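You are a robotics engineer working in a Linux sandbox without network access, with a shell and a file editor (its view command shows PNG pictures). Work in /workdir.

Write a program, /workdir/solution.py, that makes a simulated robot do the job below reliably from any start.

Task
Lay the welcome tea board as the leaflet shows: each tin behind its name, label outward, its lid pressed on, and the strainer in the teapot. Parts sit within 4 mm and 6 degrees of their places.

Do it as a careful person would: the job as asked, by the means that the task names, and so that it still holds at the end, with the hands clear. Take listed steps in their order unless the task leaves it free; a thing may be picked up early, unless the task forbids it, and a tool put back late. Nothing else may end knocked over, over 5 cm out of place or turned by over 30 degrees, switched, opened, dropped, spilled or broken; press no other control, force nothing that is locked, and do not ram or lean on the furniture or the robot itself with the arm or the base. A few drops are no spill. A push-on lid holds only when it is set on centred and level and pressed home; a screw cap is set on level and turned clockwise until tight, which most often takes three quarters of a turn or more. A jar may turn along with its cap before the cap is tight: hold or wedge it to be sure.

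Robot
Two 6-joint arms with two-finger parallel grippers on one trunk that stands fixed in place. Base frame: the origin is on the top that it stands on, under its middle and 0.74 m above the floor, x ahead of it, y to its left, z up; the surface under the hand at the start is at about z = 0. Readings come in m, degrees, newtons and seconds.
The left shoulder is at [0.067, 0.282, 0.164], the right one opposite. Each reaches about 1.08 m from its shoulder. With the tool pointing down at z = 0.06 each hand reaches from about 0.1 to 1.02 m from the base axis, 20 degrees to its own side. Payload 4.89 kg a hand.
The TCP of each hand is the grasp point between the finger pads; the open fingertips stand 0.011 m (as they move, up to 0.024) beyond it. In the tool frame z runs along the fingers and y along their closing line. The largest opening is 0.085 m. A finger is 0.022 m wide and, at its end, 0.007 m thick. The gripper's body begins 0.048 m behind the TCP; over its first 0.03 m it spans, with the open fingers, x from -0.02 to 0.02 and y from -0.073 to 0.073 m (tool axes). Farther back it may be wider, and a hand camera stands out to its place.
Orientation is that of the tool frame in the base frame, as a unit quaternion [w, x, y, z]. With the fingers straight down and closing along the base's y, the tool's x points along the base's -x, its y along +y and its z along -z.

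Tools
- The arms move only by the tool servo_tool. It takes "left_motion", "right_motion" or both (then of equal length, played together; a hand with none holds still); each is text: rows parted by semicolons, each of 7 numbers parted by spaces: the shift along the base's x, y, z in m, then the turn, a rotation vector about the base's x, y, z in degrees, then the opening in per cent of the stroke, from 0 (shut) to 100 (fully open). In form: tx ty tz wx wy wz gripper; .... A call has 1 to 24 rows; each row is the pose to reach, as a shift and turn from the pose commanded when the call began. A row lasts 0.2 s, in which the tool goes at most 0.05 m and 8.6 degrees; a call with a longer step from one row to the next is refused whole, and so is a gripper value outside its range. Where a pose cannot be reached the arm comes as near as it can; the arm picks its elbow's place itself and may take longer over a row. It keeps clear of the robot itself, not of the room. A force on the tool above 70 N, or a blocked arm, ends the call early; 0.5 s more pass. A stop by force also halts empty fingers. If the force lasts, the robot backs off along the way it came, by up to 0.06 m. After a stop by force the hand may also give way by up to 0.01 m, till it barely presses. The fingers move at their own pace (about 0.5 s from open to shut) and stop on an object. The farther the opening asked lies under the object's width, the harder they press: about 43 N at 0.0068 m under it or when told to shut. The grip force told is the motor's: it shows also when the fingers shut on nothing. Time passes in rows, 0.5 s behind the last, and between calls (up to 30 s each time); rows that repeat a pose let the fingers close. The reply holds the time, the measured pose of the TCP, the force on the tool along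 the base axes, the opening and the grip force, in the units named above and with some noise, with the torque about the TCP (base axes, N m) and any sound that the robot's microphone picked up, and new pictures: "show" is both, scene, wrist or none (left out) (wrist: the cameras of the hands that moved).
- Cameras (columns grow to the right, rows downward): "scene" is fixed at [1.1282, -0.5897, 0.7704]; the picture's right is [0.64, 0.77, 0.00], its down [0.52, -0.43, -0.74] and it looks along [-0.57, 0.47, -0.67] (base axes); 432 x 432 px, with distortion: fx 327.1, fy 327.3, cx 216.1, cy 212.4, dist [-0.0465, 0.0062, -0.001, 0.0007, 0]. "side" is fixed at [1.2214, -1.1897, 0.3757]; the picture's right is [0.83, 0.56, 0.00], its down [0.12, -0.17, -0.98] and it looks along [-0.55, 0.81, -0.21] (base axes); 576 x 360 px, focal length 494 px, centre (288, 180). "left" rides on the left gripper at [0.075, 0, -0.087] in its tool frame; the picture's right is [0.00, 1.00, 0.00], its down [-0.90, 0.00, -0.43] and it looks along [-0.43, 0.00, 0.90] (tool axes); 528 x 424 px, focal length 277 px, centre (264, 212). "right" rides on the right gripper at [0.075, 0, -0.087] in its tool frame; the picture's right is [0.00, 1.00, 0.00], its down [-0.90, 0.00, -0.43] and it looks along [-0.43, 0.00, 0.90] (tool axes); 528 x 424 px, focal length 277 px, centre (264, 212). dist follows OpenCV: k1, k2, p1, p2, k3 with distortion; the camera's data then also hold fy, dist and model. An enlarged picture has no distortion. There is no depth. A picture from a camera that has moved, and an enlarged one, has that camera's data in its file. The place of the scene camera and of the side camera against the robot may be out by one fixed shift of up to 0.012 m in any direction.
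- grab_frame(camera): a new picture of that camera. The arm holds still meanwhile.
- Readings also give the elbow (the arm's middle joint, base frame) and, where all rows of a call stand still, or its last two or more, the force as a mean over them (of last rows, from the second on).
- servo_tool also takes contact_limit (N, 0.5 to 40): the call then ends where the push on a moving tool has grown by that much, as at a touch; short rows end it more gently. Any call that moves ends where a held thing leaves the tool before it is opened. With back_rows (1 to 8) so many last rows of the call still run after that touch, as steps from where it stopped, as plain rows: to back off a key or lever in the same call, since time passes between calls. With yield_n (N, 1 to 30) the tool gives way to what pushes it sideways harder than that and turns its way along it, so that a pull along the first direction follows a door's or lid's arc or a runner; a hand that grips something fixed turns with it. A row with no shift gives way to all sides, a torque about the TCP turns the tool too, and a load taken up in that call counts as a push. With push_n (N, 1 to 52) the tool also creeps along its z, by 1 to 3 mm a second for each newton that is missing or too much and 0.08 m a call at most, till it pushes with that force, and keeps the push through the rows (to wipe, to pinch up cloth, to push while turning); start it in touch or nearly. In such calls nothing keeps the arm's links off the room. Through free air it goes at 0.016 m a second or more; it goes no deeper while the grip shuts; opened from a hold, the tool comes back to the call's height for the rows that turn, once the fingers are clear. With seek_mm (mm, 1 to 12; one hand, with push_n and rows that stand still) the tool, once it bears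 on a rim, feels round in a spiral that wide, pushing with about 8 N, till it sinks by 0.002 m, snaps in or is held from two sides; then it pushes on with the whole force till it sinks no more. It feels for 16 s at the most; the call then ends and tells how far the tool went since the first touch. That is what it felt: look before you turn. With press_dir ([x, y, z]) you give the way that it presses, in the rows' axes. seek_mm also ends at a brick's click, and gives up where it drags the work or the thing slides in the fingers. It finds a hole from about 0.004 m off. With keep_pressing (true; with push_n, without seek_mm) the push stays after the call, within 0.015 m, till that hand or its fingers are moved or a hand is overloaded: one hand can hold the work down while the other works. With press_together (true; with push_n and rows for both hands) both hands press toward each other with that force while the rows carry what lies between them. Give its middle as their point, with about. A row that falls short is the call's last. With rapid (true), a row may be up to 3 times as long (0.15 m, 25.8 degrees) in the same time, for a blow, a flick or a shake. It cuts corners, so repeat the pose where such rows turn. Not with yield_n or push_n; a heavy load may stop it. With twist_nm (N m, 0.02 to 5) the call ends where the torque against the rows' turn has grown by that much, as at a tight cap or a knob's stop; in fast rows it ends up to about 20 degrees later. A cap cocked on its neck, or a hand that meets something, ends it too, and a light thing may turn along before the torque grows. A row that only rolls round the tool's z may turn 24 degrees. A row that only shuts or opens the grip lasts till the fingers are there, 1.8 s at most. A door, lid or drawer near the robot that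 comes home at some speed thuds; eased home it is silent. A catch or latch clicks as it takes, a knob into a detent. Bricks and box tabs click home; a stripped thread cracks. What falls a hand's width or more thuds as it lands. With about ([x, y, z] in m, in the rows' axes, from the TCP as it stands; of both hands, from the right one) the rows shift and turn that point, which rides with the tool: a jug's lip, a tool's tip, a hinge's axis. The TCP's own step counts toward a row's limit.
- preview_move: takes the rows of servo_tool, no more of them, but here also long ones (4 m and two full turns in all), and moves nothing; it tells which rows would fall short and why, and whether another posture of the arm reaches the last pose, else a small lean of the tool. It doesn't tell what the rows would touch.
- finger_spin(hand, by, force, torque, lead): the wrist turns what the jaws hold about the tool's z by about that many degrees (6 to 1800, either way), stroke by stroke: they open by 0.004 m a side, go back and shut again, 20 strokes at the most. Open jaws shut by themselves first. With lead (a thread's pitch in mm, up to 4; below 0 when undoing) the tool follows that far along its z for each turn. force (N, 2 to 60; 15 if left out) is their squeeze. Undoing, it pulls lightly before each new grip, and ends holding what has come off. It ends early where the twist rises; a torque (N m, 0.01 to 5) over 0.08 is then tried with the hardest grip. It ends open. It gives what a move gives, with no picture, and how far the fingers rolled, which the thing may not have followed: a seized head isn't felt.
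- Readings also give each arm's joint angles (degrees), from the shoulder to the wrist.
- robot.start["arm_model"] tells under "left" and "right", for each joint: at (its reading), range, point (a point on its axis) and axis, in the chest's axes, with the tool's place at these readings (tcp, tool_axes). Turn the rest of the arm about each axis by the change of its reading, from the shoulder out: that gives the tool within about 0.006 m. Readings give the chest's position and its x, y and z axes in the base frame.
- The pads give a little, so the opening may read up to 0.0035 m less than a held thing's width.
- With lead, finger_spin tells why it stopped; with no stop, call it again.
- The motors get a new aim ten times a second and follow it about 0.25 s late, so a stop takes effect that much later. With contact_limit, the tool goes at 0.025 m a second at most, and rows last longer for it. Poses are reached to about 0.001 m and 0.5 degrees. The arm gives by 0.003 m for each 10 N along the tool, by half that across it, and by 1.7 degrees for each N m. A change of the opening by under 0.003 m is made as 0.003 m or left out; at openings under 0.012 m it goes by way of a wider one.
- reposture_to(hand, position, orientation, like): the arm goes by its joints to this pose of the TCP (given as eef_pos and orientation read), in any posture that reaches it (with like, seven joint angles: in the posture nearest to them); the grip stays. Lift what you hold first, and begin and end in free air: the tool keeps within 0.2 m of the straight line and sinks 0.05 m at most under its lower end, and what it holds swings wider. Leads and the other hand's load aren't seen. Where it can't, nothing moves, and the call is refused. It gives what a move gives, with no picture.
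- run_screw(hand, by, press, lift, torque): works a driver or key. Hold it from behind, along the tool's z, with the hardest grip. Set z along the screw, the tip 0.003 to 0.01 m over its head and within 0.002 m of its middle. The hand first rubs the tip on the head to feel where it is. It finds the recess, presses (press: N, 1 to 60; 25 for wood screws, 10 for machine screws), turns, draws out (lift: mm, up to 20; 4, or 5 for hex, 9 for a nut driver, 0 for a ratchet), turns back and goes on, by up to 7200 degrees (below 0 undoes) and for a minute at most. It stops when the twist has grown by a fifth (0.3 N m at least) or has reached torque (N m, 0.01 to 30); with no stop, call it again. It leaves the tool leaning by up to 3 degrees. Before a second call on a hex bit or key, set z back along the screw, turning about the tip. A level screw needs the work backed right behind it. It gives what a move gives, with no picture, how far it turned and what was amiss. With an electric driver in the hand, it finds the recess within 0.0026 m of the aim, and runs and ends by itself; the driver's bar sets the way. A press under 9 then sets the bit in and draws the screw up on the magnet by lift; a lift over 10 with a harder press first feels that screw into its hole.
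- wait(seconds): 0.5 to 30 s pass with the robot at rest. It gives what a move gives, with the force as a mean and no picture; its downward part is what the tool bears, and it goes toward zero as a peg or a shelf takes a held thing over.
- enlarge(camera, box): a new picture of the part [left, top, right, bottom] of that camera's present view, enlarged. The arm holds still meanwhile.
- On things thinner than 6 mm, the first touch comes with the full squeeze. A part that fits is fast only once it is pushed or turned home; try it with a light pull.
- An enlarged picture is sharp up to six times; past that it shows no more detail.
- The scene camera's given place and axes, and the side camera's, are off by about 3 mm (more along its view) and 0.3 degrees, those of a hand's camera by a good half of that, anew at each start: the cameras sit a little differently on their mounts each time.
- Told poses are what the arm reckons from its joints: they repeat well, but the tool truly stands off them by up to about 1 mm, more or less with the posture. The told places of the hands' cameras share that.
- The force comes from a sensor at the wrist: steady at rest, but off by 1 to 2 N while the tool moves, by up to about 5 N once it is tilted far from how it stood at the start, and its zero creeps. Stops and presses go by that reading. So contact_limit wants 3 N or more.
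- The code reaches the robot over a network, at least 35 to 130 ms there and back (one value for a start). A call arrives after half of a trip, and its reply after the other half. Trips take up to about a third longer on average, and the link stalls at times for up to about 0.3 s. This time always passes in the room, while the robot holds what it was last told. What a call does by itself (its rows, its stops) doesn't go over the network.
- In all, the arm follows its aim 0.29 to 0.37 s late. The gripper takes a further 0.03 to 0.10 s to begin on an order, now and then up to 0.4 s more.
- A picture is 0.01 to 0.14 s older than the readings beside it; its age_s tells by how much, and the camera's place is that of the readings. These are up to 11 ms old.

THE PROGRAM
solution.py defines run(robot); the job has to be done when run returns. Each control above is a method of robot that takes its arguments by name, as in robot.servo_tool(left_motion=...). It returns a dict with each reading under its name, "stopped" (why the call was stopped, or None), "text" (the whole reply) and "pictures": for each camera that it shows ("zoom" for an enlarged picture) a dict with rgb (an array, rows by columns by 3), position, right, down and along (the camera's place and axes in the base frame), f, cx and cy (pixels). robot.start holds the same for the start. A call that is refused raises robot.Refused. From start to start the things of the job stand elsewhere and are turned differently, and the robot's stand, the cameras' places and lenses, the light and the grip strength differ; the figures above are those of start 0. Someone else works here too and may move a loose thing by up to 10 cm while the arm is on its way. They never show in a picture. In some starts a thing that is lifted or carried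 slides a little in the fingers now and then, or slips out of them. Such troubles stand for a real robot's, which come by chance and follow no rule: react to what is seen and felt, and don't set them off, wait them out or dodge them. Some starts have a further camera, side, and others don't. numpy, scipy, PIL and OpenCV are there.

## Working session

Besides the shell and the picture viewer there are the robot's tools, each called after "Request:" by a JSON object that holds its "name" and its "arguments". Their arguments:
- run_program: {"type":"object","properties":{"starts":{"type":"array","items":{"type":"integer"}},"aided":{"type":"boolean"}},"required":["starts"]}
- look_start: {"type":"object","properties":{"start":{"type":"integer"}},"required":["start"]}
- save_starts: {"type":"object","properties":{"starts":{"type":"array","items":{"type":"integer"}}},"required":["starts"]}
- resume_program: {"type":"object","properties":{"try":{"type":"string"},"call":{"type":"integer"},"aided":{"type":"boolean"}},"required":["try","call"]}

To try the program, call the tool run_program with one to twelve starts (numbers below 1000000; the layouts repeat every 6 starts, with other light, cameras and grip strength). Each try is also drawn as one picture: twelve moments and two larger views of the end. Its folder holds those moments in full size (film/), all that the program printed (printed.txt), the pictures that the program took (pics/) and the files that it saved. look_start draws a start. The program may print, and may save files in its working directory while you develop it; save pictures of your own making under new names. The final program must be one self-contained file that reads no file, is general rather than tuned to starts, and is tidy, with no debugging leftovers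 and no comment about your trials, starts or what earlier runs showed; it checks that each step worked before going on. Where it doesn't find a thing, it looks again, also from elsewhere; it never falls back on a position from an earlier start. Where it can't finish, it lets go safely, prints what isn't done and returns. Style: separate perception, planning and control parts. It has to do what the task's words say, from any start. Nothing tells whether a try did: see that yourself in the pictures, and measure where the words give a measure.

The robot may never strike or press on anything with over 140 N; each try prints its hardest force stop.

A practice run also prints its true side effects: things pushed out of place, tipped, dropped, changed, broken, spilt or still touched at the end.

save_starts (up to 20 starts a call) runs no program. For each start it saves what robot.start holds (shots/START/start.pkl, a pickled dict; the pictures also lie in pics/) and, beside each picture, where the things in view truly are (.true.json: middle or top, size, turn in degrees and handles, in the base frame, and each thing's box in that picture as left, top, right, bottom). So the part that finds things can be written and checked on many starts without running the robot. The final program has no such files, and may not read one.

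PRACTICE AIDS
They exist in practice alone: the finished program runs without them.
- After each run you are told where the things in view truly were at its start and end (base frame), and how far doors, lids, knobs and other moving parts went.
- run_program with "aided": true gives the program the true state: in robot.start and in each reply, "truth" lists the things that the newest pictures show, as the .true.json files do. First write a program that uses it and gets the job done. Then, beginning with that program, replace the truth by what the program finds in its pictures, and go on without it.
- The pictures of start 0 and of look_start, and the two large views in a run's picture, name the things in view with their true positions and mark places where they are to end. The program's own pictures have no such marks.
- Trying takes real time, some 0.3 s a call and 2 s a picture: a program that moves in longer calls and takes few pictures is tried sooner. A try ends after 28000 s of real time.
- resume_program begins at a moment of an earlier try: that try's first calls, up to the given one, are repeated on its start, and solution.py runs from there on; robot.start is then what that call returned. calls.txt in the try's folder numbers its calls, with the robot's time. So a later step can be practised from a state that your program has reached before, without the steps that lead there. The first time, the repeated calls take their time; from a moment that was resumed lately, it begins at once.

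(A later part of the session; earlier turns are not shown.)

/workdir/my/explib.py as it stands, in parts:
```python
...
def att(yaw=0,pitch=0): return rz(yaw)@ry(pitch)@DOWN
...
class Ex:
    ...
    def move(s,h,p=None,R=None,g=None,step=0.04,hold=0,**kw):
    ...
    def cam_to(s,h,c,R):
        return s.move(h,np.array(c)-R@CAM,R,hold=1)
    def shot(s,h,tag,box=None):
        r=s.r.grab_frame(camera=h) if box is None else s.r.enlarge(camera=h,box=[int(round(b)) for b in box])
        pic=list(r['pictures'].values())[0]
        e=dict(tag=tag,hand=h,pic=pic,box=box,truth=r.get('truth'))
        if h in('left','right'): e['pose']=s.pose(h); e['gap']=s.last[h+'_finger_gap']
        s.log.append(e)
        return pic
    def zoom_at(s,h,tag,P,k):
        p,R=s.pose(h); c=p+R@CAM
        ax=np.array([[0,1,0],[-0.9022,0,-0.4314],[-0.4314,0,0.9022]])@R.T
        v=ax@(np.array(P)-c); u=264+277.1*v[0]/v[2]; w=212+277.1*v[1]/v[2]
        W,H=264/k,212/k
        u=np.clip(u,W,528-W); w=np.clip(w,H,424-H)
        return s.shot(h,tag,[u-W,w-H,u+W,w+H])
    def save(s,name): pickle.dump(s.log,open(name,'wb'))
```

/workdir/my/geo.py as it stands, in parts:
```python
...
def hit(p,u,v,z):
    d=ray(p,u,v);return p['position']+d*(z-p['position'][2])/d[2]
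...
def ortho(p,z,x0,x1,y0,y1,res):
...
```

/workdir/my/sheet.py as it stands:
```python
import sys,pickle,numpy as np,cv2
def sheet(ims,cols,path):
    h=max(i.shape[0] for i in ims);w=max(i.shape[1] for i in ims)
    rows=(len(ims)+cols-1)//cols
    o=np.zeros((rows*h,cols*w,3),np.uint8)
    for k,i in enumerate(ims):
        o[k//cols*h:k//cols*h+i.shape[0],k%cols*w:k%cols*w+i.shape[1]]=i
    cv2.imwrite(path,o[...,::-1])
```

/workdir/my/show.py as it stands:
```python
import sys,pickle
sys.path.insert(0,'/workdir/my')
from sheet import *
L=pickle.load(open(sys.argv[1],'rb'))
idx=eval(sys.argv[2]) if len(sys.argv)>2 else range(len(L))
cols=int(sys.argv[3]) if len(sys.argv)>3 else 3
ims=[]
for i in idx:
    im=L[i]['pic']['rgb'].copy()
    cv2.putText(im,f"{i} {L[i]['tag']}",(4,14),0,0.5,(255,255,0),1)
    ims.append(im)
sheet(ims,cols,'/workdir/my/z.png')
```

View /workdir/my/z.png

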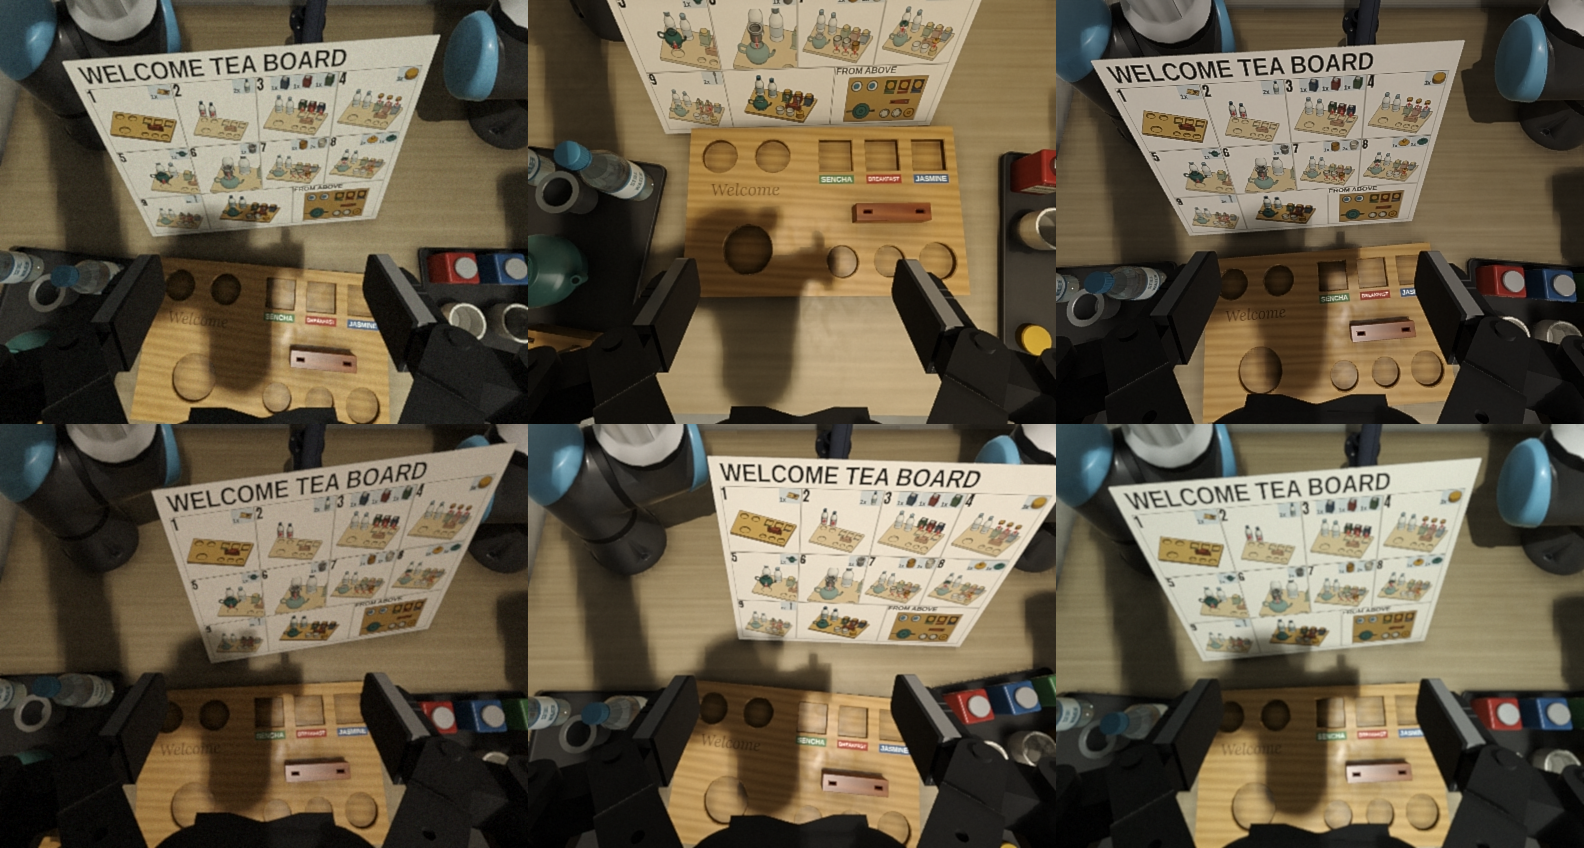

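```bash
cd /workdir && python3 -c "
import cv2,numpy as np,glob
rows=[]
for r in ('004_start1','005_start1','006_start0','006_start2'):
    fs=sorted(glob.glob(f'runs/{r}/film/*.png'))
    a=cv2.imread(fs[0]);b=cv2.imread(fs[-1])
    s=np.s_[50:260,160:400]
    rows.append(cv2.resize(np.vstack([a[s],b[s],np.dstack([cv2.cvtColor(a,6)[s],cv2.cvtColor(b,6)[s],cv2.cvtColor(b,6)[s]])]),None,fx=1.7,fy=1.7,interpolation=cv2.INTER_CUBIC))
cv2.imwrite('my/z.png',np.hstack(rows))"
python3 -c "
import sys;sys.path.insert(0,'my')
from geo import *
np.set_printoptions(precision=4,suppress=True)
for s,(bl,br) in {0:((152,236),(377,219)),2:((1190-1056,235),(1413-1056,221)),3:((211,662-424),(430,630-424)),4:((738-528,639-424),(961-528,646-424)),5:((1202-1056,660-424),(1425-1056,642-424))}.items():
    p=pickle.load(open(f'runs/006_start{s}/e4.pkl','rb'))[1]['pic']
    a,b=hit(p,*bl,0.002),hit(p,*br,0.002);d=b-a
    print(s,(a+b)/2,np.linalg.norm(d),np.degrees(np.arctan2(-d[0],d[1])))
"
```

```text
0 [ 0.2945 -0.0792  0.002 ] 0.43035247478199207 4.396921791340958
2 [ 0.2956 -0.1119  0.002 ] 0.4247825197326166 3.7397681225276185
3 [0.2845 0.031  0.002 ] 0.4263867564835091 8.435512311679664
4 [0.2775 0.0313 0.002 ] 0.42732170461058805 -2.197052742436475
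5 [ 0.2938 -0.092   0.002 ] 0.42585730734606747 4.512567416335251
```

View /workdir/my/z.png

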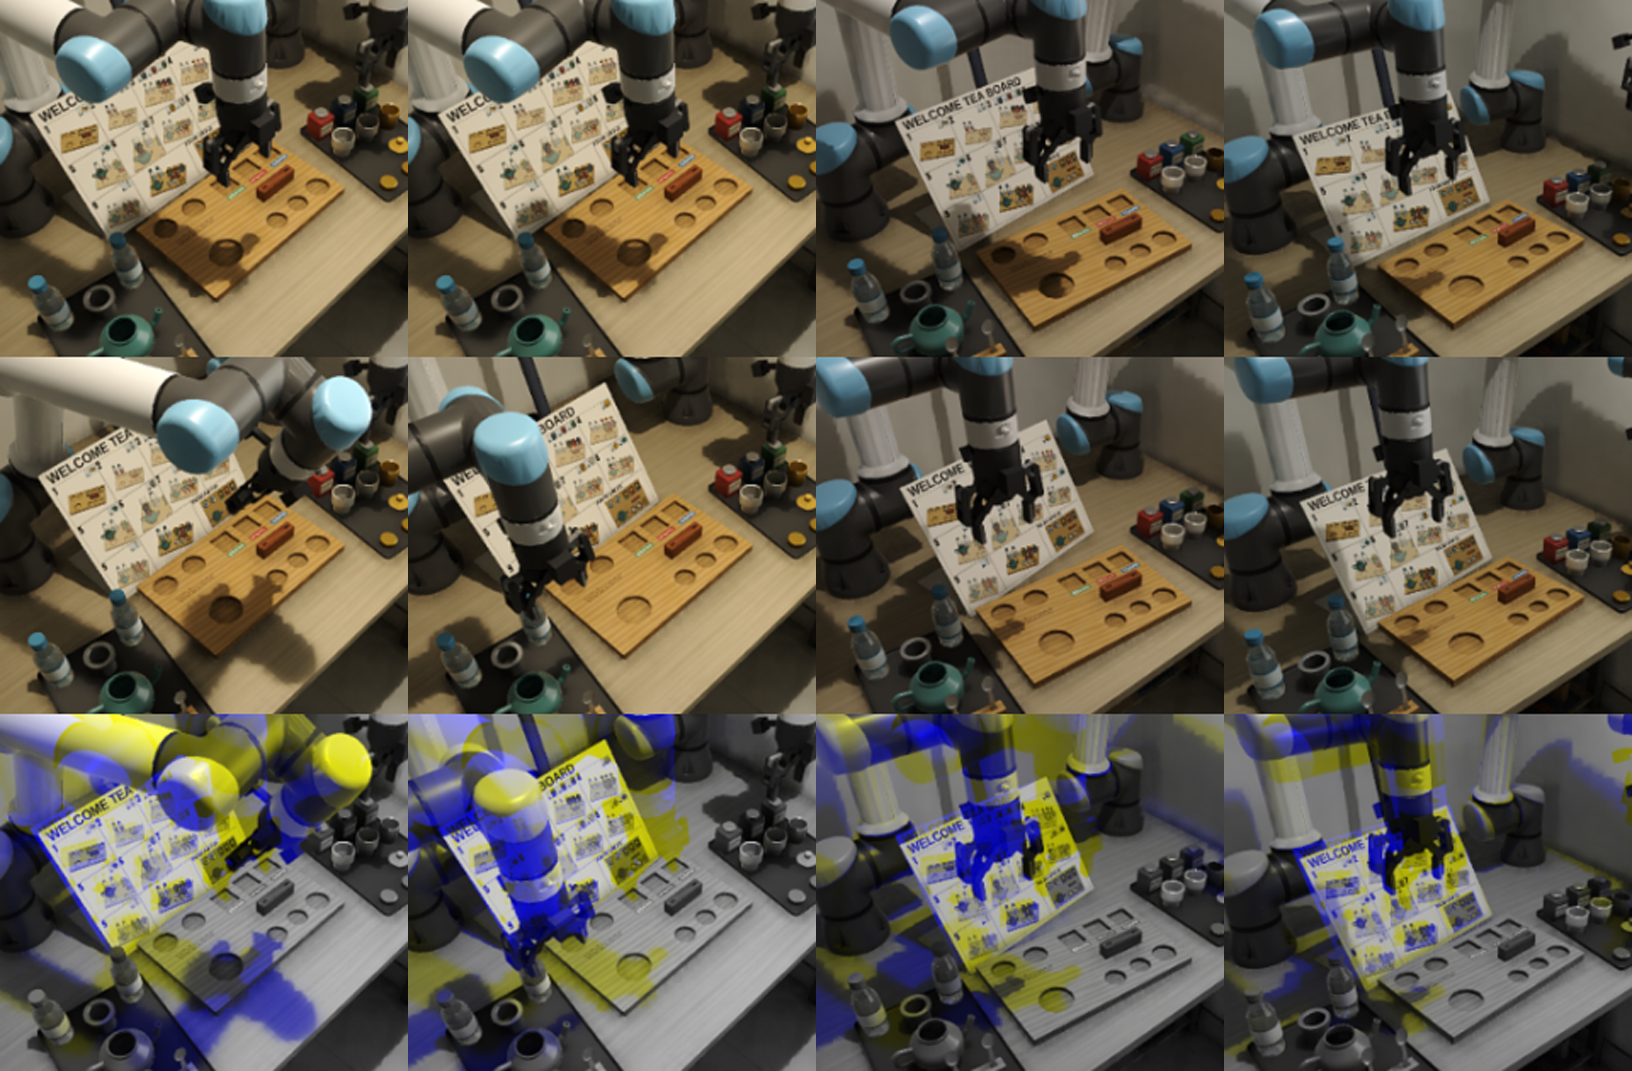

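```bash
cd /workdir
cat > my/e5.py <<'E'
def look(x,h,tag,P,yaw,pitch,d,k,off=0.0):
    R=att(yaw,pitch)
    along=R@np.array([-0.4314,0,0.9022]); up=R@np.array([0.9022,0,0.4314])
    c=np.array(P)-d*along-off*up*d
    x.cam_to(h,c,R)
    if x.last['stopped'] or 'leant' in x.last['text']: print(tag,yaw,pitch,'LEANT')
    if k==1: x.shot(h,tag)
    else: x.zoom_at(h,tag,P,k)
def run(robot):
    x=Ex(robot)
    T={}
    for t in robot.start['truth']: T.setdefault(t['name'],[]).append(np.array(t['centre']))
    print(T)
    B=T['bamboo tea board'][0]*[1,1,0]+[0,0,0.022]
    x.move('left',[0.5,0.33,0.35],att())
    for yaw,pitch,d in ((0,20,0.36),(90,20,0.36),(-90,20,0.36),(45,0,0.36),(-45,0,0.36),(0,0,0.34),(0,40,0.36)):
        look(x,'right','board',B,yaw,pitch,d,1,0.2)
        if yaw in (0,90,-90) and pitch==20:
            for du,dv in ((-.06,-.11),(-.06,.09),(.05,-.11),(.05,.1)):
                x.zoom_at('right','boardz',B+[du,dv,0],2.8)
    look(x,'right','rest',B+[0.0,0.1,0.03],0,10,0.2,3)
    look(x,'right','rest',B+[0.0,0.1,0.02],0,-20,0.24,2)
    x.move('right',[0.5,-0.25,0.35],att())
    names=[('small water bottle',2.2),('tea strainer',4.5),('teapot',2.2),('teapot lid',5),('sugar spoon',2.8)]
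    C=np.array([0.5,-0.44,0.06])
    for yaw,pitch,d in ((0,20,0.33),(-60,-15,0.33),(-130,-25,0.33),(-20,-25,0.33)):
        look(x,'right','trayR',C,yaw,pitch,d,1,0.2)
        for n,k in names:
            x.zoom_at('right',n,T[n][0],k)
    x.move('right',[0.5,-0.3,0.35],att())
    C=np.array([0.5,0.28,0.04])
    for yaw,pitch,d in ((0,20,0.3),(90,-20,0.3),(140,-25,0.3),(0,55,0.3)):
        look(x,'left','trayL',C,yaw,pitch,d,1,0.2)
        for n in ('breakfast tea tin','tea cup','sugar jar','sugar jar lid','tin lid'):
            x.zoom_at('left',n,T[n][0],4.5)
    x.save('e5.pkl')
E
cat my/explib.py my/e5.py > solution.py
```

```text
(no output)
```

Request:
{"name": "run_program", "arguments": {"starts": [3], "aided": true}}

```text
start 3: the program ran to its end; ended at 66 s after 89 calls; force stops 0; side effects: welcome leaflet is still touched; picture: runs/007_start3/film.png
truly, at the start (base frame, m): bamboo tea board middle [0.491, -0.087, 0.027], turned 93.0 degrees; small water bottle middle [0.382, -0.53, 0.076], turned 92.0 degrees; small water bottle middle [0.376, -0.374, 0.076], turned 92.0 degrees; sencha tea tin middle [0.411, 0.353, 0.041], turned 92.0 degrees; breakfast tea tin middle [0.416, 0.197, 0.041], turned 92.0 degrees; jasmine tea tin middle [0.414, 0.275, 0.041], turned 92.0 degrees; teapot middle [0.516, -0.449, 0.047], turned 92.0 degrees; tea strainer middle [0.411, -0.451, 0.032], turned 92.0 degrees; teapot lid middle [0.608, -0.517, 0.022], turned 92.0 degrees; tea cup middle [0.498, 0.198, 0.032], turned 92.0 degrees; tea cup middle [0.496, 0.279, 0.032], turned 92.0 degrees; sugar jar middle [0.493, 0.358, 0.029], turned 92.0 degrees; sugar jar lid middle [0.573, 0.318, 0.022], turned 92.0 degrees; sugar spoon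 middle [0.602, -0.441, 0.064], turned 92.0 degrees; sugar spoon middle [0.599, -0.377, 0.064], turned 92.0 degrees; tin lid middle [0.647, 0.208, 0.013], turned -178.0 degrees
truly, at the end (base frame, m): bamboo tea board middle [0.491, -0.087, 0.027], turned 93.0 degrees; small water bottle middle [0.382, -0.53, 0.076], turned 92.0 degrees; small water bottle middle [0.376, -0.374, 0.076], turned 92.0 degrees; sencha tea tin middle [0.411, 0.353, 0.041], turned 92.0 degrees; breakfast tea tin middle [0.416, 0.197, 0.041], turned 92.0 degrees; jasmine tea tin middle [0.414, 0.275, 0.041], turned 92.0 degrees; teapot middle [0.516, -0.449, 0.047], turned 92.0 degrees; tea strainer middle [0.411, -0.451, 0.032], turned 92.0 degrees; teapot lid middle [0.608, -0.517, 0.022], turned 92.0 degrees; tea cup middle [0.498, 0.198, 0.032], turned 92.0 degrees; tea cup middle [0.496, 0.279, 0.032], turned 92.0 degrees; sugar jar middle [0.493, 0.358, 0.029], turned 92.0 degrees; sugar jar lid middle [0.573, 0.318, 0.022], turned 92.0 degrees; sugar spoon middle [0.602, -0.441, 0.064], turned 92.0 degrees; sugar spoon middle [0.599, -0.377, 0.064], turned 92.0 degrees; tin lid middle [0.647, 0.208, 0.013], turned -178.0 degrees
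{'bamboo tea board': [array([ 0.491, -0.087,  0.027])], 'small water bottle': [array([ 0.382, -0.53 ,  0.076]), array([ 0.376, -0.374,  0.076])], 'sencha tea tin': [array([0.411, 0.353, 0.041])], 'breakfast tea tin': [array([0.416, 0.197, 0.041])], 'jasmine tea tin': [array([0.414, 0.275, 0.041])], 'teapot': [array([ 0.516, -0.449,  0.047])], 'tea strainer': [array([ 0.411, -0.451,  0.032])], 'teapot lid': [array([ 0.608, -0.517,  0.022])], 'tea cup': [array([0.498, 0.198, 0.032]), array([0.496, 0.279, 0.032])], 'sugar jar': [array([0.493, 0.358, 0.029])], 'sugar jar lid': [array([0.573, 0.318, 0.022])], 'sugar spoon': [array([ 0.602, -0.441,  0.064]), array([ 0.599, -0.377,  0.064])], 'tin lid': [array([0.647, 0.208, 0.013])]}
STOP right stopped in row 15 (right hand): the arm was blocked; the commanded pose is now the measured one
trayR -20 -25 LEANT
```

```bash
cd /workdir; python3 my/show.py runs/007_start3/e5.pkl "range(21,45)" 4; python3 -c "
import cv2;a=cv2.imread('my/z.png');print(a.shape)"
```

```text
(2544, 2112, 3)
```

```bash
cd /workdir; python3 my/show.py runs/007_start3/e5.pkl "[22,23,24,25,26,28,29,30,31,32,34,35,36,37,38,19]" 4; python3 -c "
import cv2;a=cv2.imread('my/z.png');cv2.imwrite('my/z.png',cv2.resize(a,None,fx=.8,fy=.8,interpolation=cv2.INTER_AREA))"; cp my/z.png my/z1.png; python3 my/show.py runs/007_start3/e5.pkl "[46,47,48,49,50,52,53,54,55,56,64,65,66,67,68,20]" 4; python3 -c "
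import cv2;a=cv2.imread('my/z.png');cv2.imwrite('my/z.png',cv2.resize(a,None,fx=.8,fy=.8,interpolation=cv2.INTER_AREA))"
```

```text
(no output)
```

View /workdir/my/z1.png

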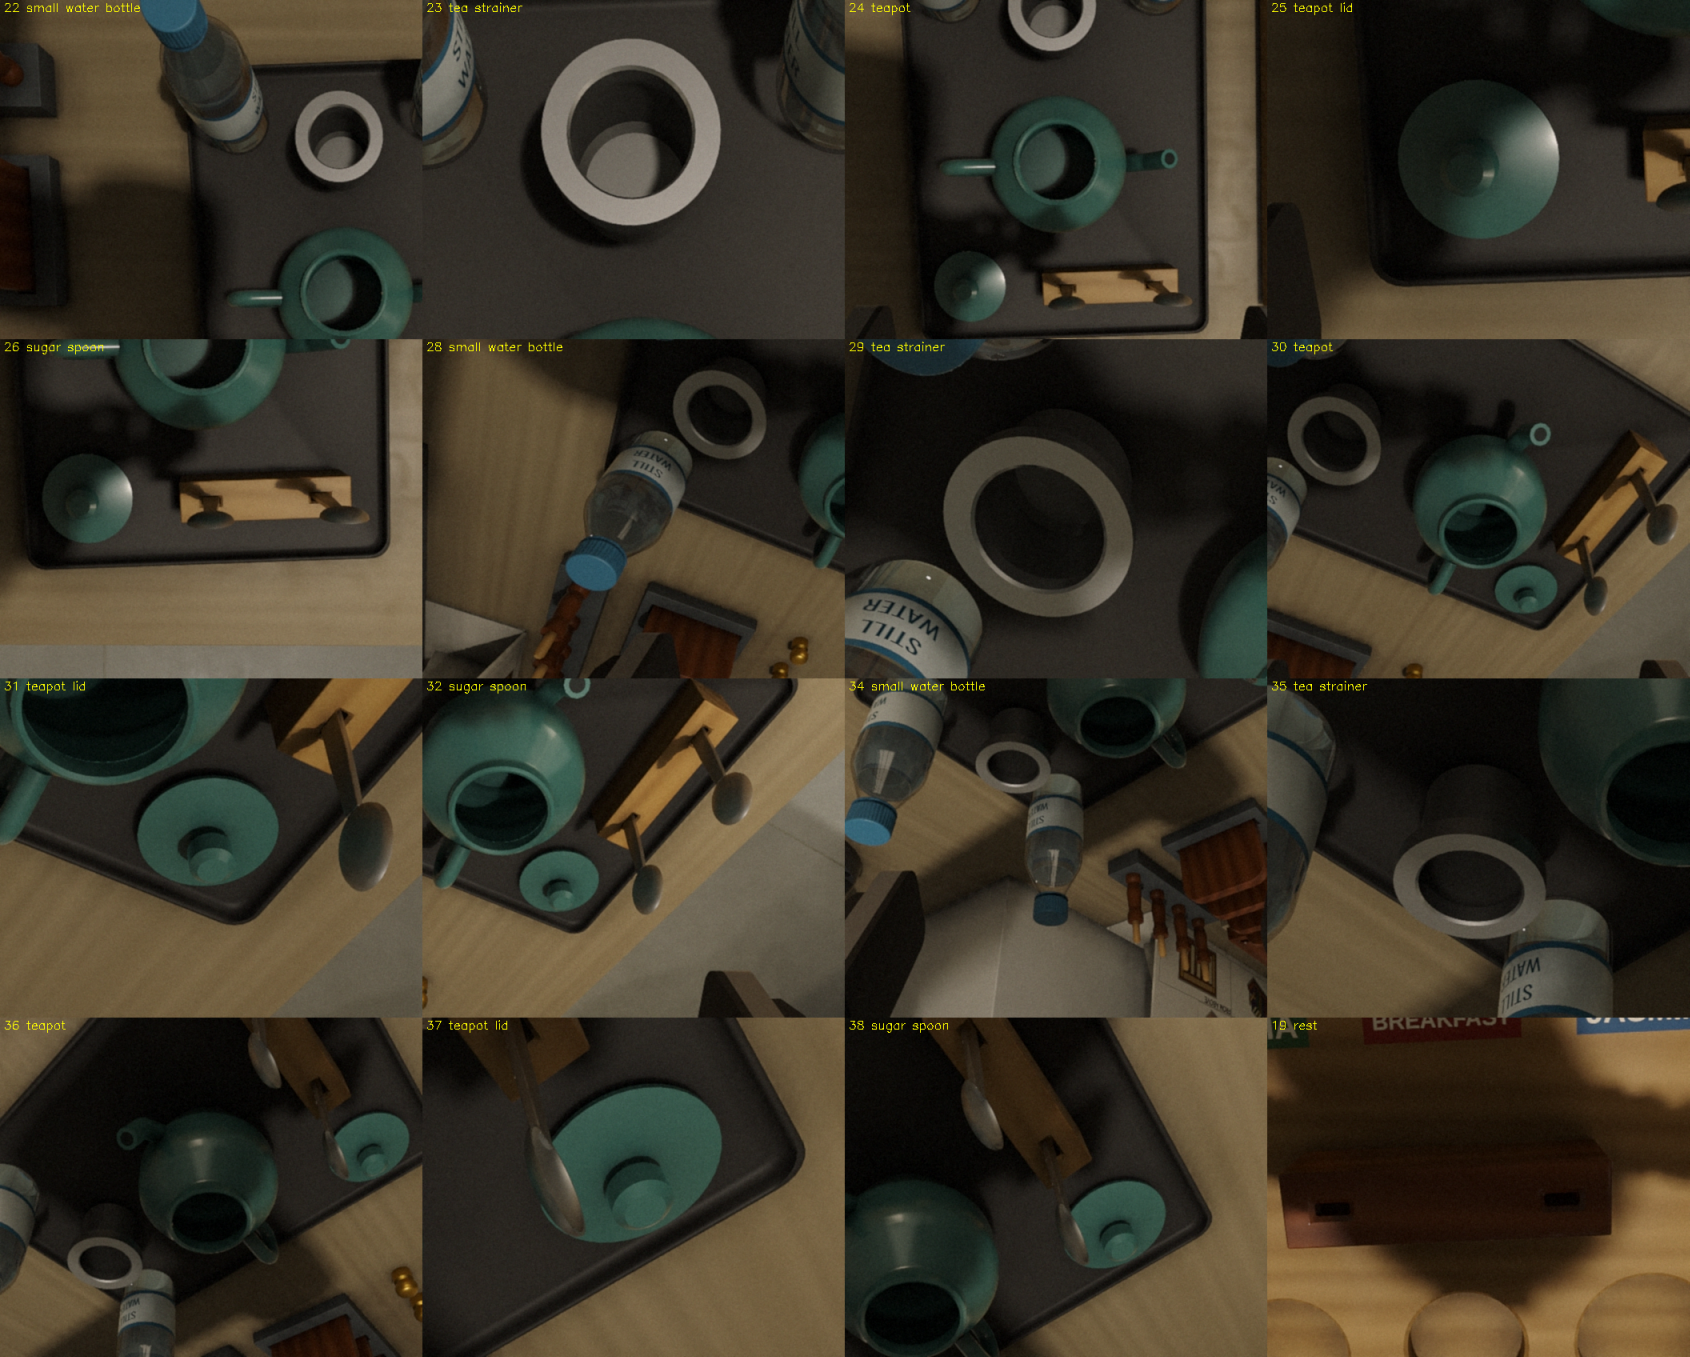

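View /workdir/my/z.png

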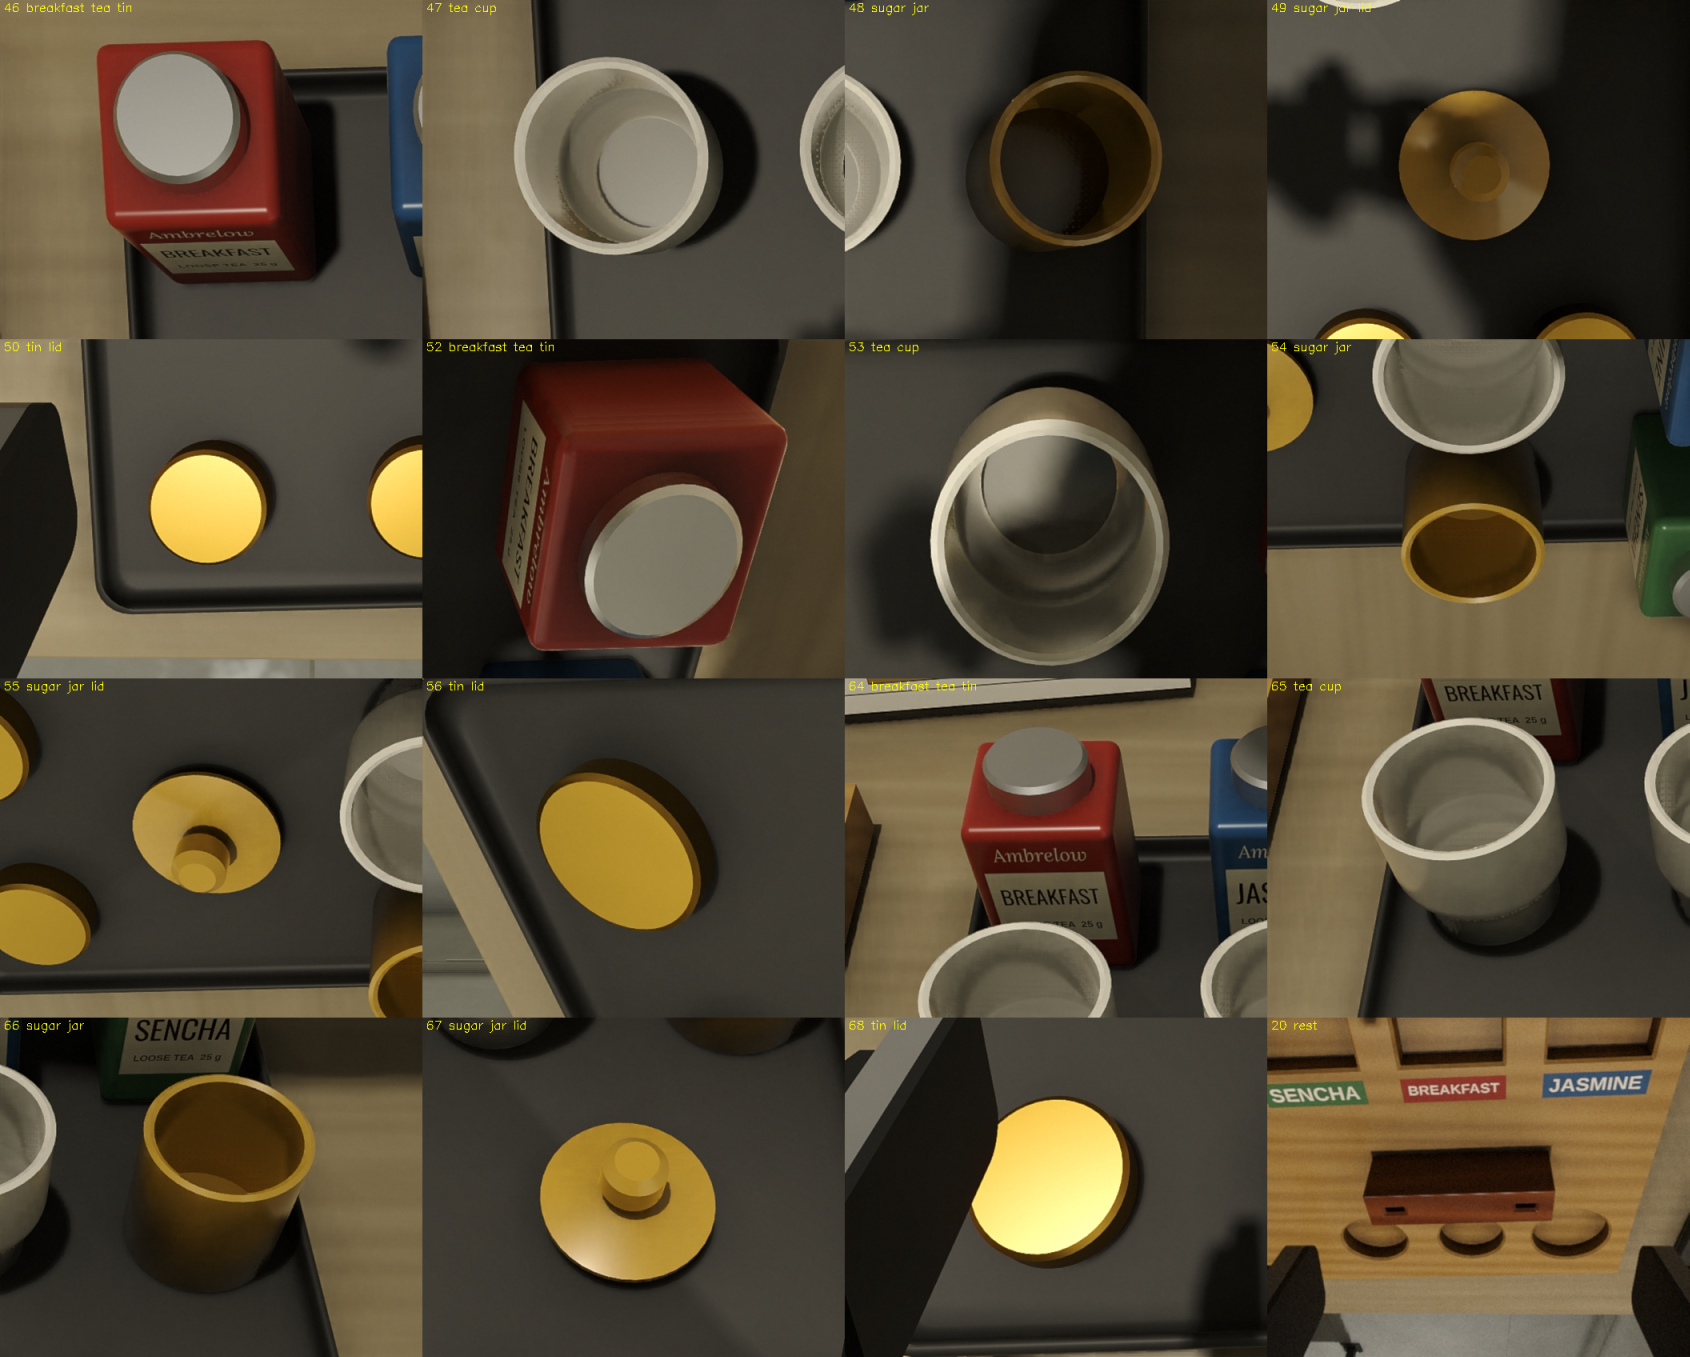

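```bash
cd /workdir; cat > my/e6.py <<'E'
def run(robot):
    x=Ex(robot)
    p=robot.start['pictures']['side']
    print(p['position'])
    ax=np.array([p['right'],p['down'],p['along']])
    seen=set()
    for t in robot.start['truth']:
        if t['name'] in seen or t['name'] in('jasmine tea tin','sencha tea tin','bamboo tea board'): continue
        seen.add(t['name'])
        v=ax@(np.array(t['centre'])-p['position']);u=p['cx']+p['f']*v[0]/v[2];w=p['cy']+p['f']*v[1]/v[2]
        H=max(30,p['f']*0.62*max(t['size'][2],t['size'][0]*.65)/v[2]+4)
        x.shot('side',t['name'],[max(0,u-H*1.6),max(0,w-H),min(576,u+H*1.6),min(360,w+H)])
        x.log[-1]['centre']=t['centre']
    x.save('e6.pkl')
E
cat my/explib.py my/e6.py > solution.py
python3 -c "
import sys;sys.path.insert(0,'my')
from geo import *
for s in range(12): print(s,pickle.load(open(f'shots/{s}/start.pkl','rb'))['pictures']['side']['position'])
L=pickle.load(open('runs/007_start3/e5.pkl','rb'))
p=dict(L[0]['pic']);a=np.radians(3);R=np.array([[np.cos(a),-np.sin(a),0],[np.sin(a),np.cos(a),0],[0,0,1]])
acc=0;n=0
for i in (1,2,3,4,6,7,8,9):
    p=dict(L[i]['pic']);p['position']=R.T@(p['position']-[0.491,-0.087,0])
    for k in('right','down','along'):p[k]=R.T@p[k]
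    o=ortho(p,0.022,-0.14,0.14,-0.22,0.22,0.0003).astype(float)
    if i<5: acc=np.maximum(acc,o)
o=(255*(acc/255)**0.7).astype('u1')
for x in np.arange(-.1,.14,.05): o[int((x+.14)/.0003),::6]=(0,255,255)
for y in np.arange(-.2,.22,.05): o[::6,int((y+.22)/.0003)]=(0,255,255)
cv2.imwrite('my/z.png',o[...,::-1])
"
```

```text
0 [ 1.2214 -1.1897  0.3757]
1 [ 0.7742 -1.0178  0.3786]
2 [ 1.4964 -1.4881  0.5197]
3 [ 1.7479 -1.2369  0.61  ]
4 [ 1.3704 -1.5393  0.6119]
5 [ 1.3171 -1.1383  0.3846]
6 [ 1.1822 -0.7481  0.4803]
7 [ 1.1127 -0.81    0.5432]
8 [ 1.3865 -0.9885  0.6877]
9 [ 1.3837 -1.0549  0.4895]
10 [ 1.1847 -1.1751  0.5885]
11 [ 0.8586 -0.9132  0.5592]
```

View /workdir/my/z.png

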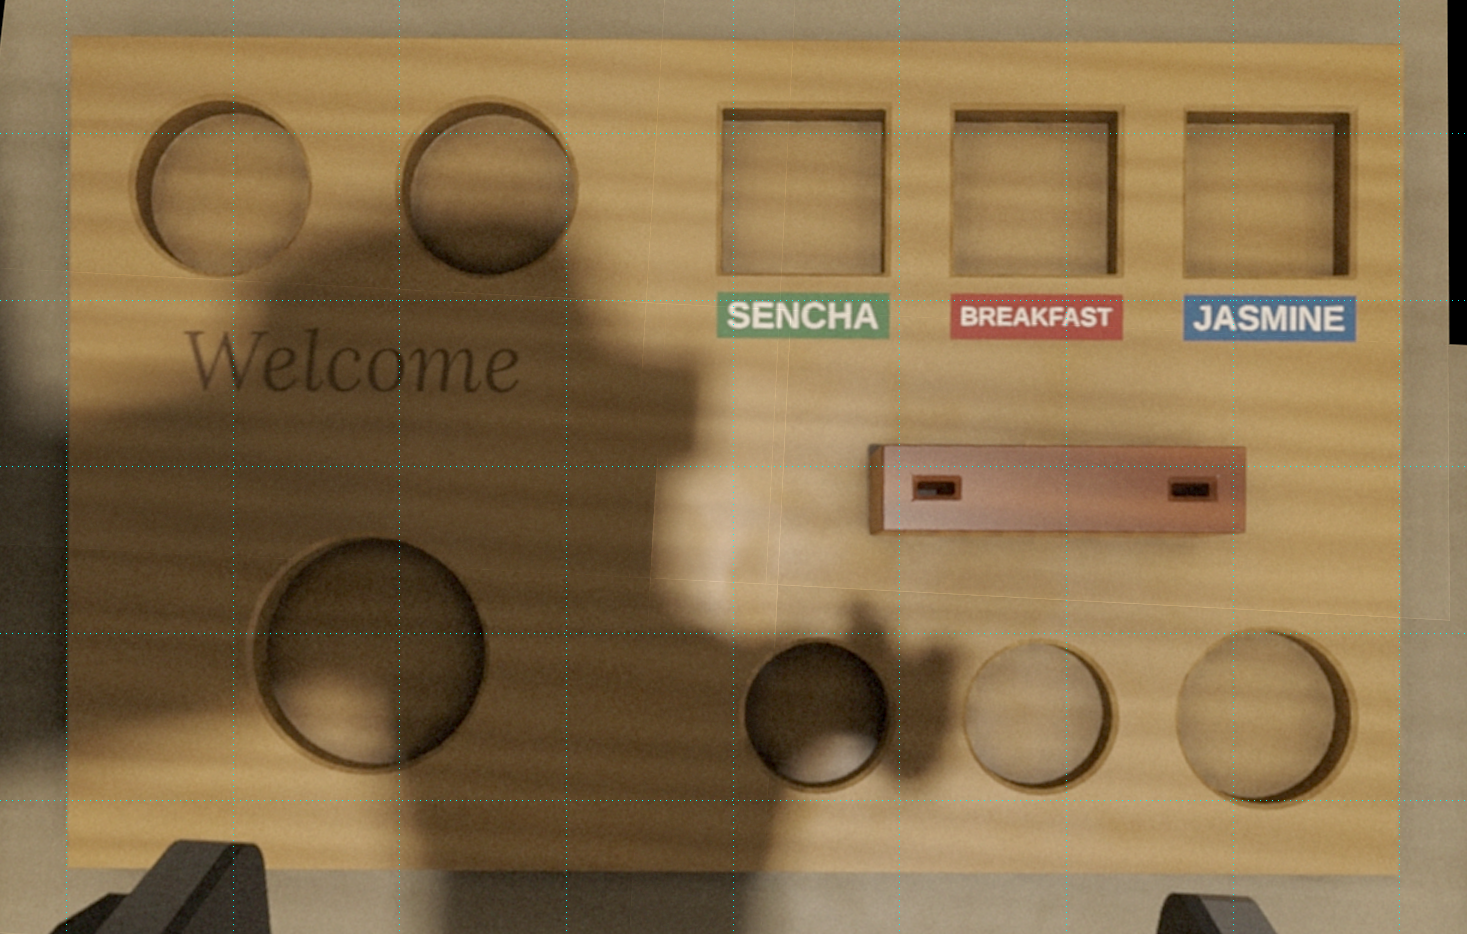

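Request:
{"name": "run_program", "arguments": {"starts": [1], "aided": true}}

```text
start 1: the program ran to its end; ended at 1 s after 10 calls; force stops 0; side effects: none; picture: runs/008_start1/film.png
truly, at the start (base frame, m): bamboo tea board middle [0.424, -0.077, 0.027], turned 91.0 degrees; small water bottle middle [0.369, -0.512, 0.076], turned 82.0 degrees; small water bottle middle [0.391, -0.358, 0.076], turned 82.0 degrees; sencha tea tin middle [0.395, 0.389, 0.041], turned 83.0 degrees; breakfast tea tin middle [0.376, 0.234, 0.041], turned 83.0 degrees; jasmine tea tin middle [0.385, 0.312, 0.041], turned 83.0 degrees; teapot middle [0.515, -0.457, 0.047], turned 82.0 degrees; tea strainer middle [0.412, -0.44, 0.032], turned 82.0 degrees; teapot lid middle [0.594, -0.54, 0.022], turned 82.0 degrees; tea cup middle [0.457, 0.223, 0.032], turned 83.0 degrees; tea cup middle [0.467, 0.304, 0.032], turned 83.0 degrees; sugar jar middle [0.476, 0.382, 0.029], turned 83.0 degrees; sugar jar lid middle [0.55, 0.33, 0.022], turned 83.0 degrees; sugar spoon middle [0.602, -0.464, 0.064], turned 82.0 degrees; sugar spoon middle [0.611, -0.4, 0.064], turned 82.0 degrees; tin lid middle [0.606, 0.211, 0.013], turned 173.0 degrees
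truly, at the end (base frame, m): bamboo tea board middle [0.424, -0.077, 0.027], turned 91.0 degrees; small water bottle middle [0.369, -0.512, 0.076], turned 82.0 degrees; small water bottle middle [0.391, -0.358, 0.076], turned 82.0 degrees; sencha tea tin middle [0.395, 0.389, 0.041], turned 83.0 degrees; breakfast tea tin middle [0.376, 0.234, 0.041], turned 83.0 degrees; jasmine tea tin middle [0.385, 0.312, 0.041], turned 83.0 degrees; teapot middle [0.515, -0.457, 0.047], turned 82.0 degrees; tea strainer middle [0.412, -0.44, 0.032], turned 82.0 degrees; teapot lid middle [0.594, -0.54, 0.022], turned 82.0 degrees; tea cup middle [0.457, 0.223, 0.032], turned 83.0 degrees; tea cup middle [0.467, 0.304, 0.032], turned 83.0 degrees; sugar jar middle [0.476, 0.382, 0.029], turned 83.0 degrees; sugar jar lid middle [0.55, 0.33, 0.022], turned 83.0 degrees; sugar spoon middle [0.602, -0.464, 0.064], turned 82.0 degrees; sugar spoon middle [0.611, -0.4, 0.064], turned 82.0 degrees; tin lid middle [0.606, 0.211, 0.013], turned 173.0 degrees
[ 0.7742 -1.0178  0.3786]
```

```bash
cd /workdir; python3 -c "
import sys;sys.path.insert(0,'my')
from geo import *
L=pickle.load(open('runs/008_start1/e6.pkl','rb'))
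ims=[]
for e in L:
    im=(255*(e['pic']['rgb']/255.)**0.6).astype('u1').copy()
    p=e['pic'];c=np.array(e['centre']);d=c-p['position'];r=np.cross(d,[0,0,1]);r/=np.linalg.norm(r)
    el=np.degrees(np.arcsin(-d[2]/np.linalg.norm(d)))
    cv2.putText(im,f\"{e['tag']} {np.linalg.norm(d)/p['f']*1000:.3f}mm/px el{el:.0f}\",(4,14),0,0.5,(255,255,0),1)
    ims.append(im)
sheet(ims[:9],3,'my/z.png');print([e['tag'] for e in L])
"
```

```text
['small water bottle', 'breakfast tea tin', 'teapot', 'tea strainer', 'teapot lid', 'tea cup', 'sugar jar', 'sugar jar lid', 'sugar spoon', 'tin lid']
```

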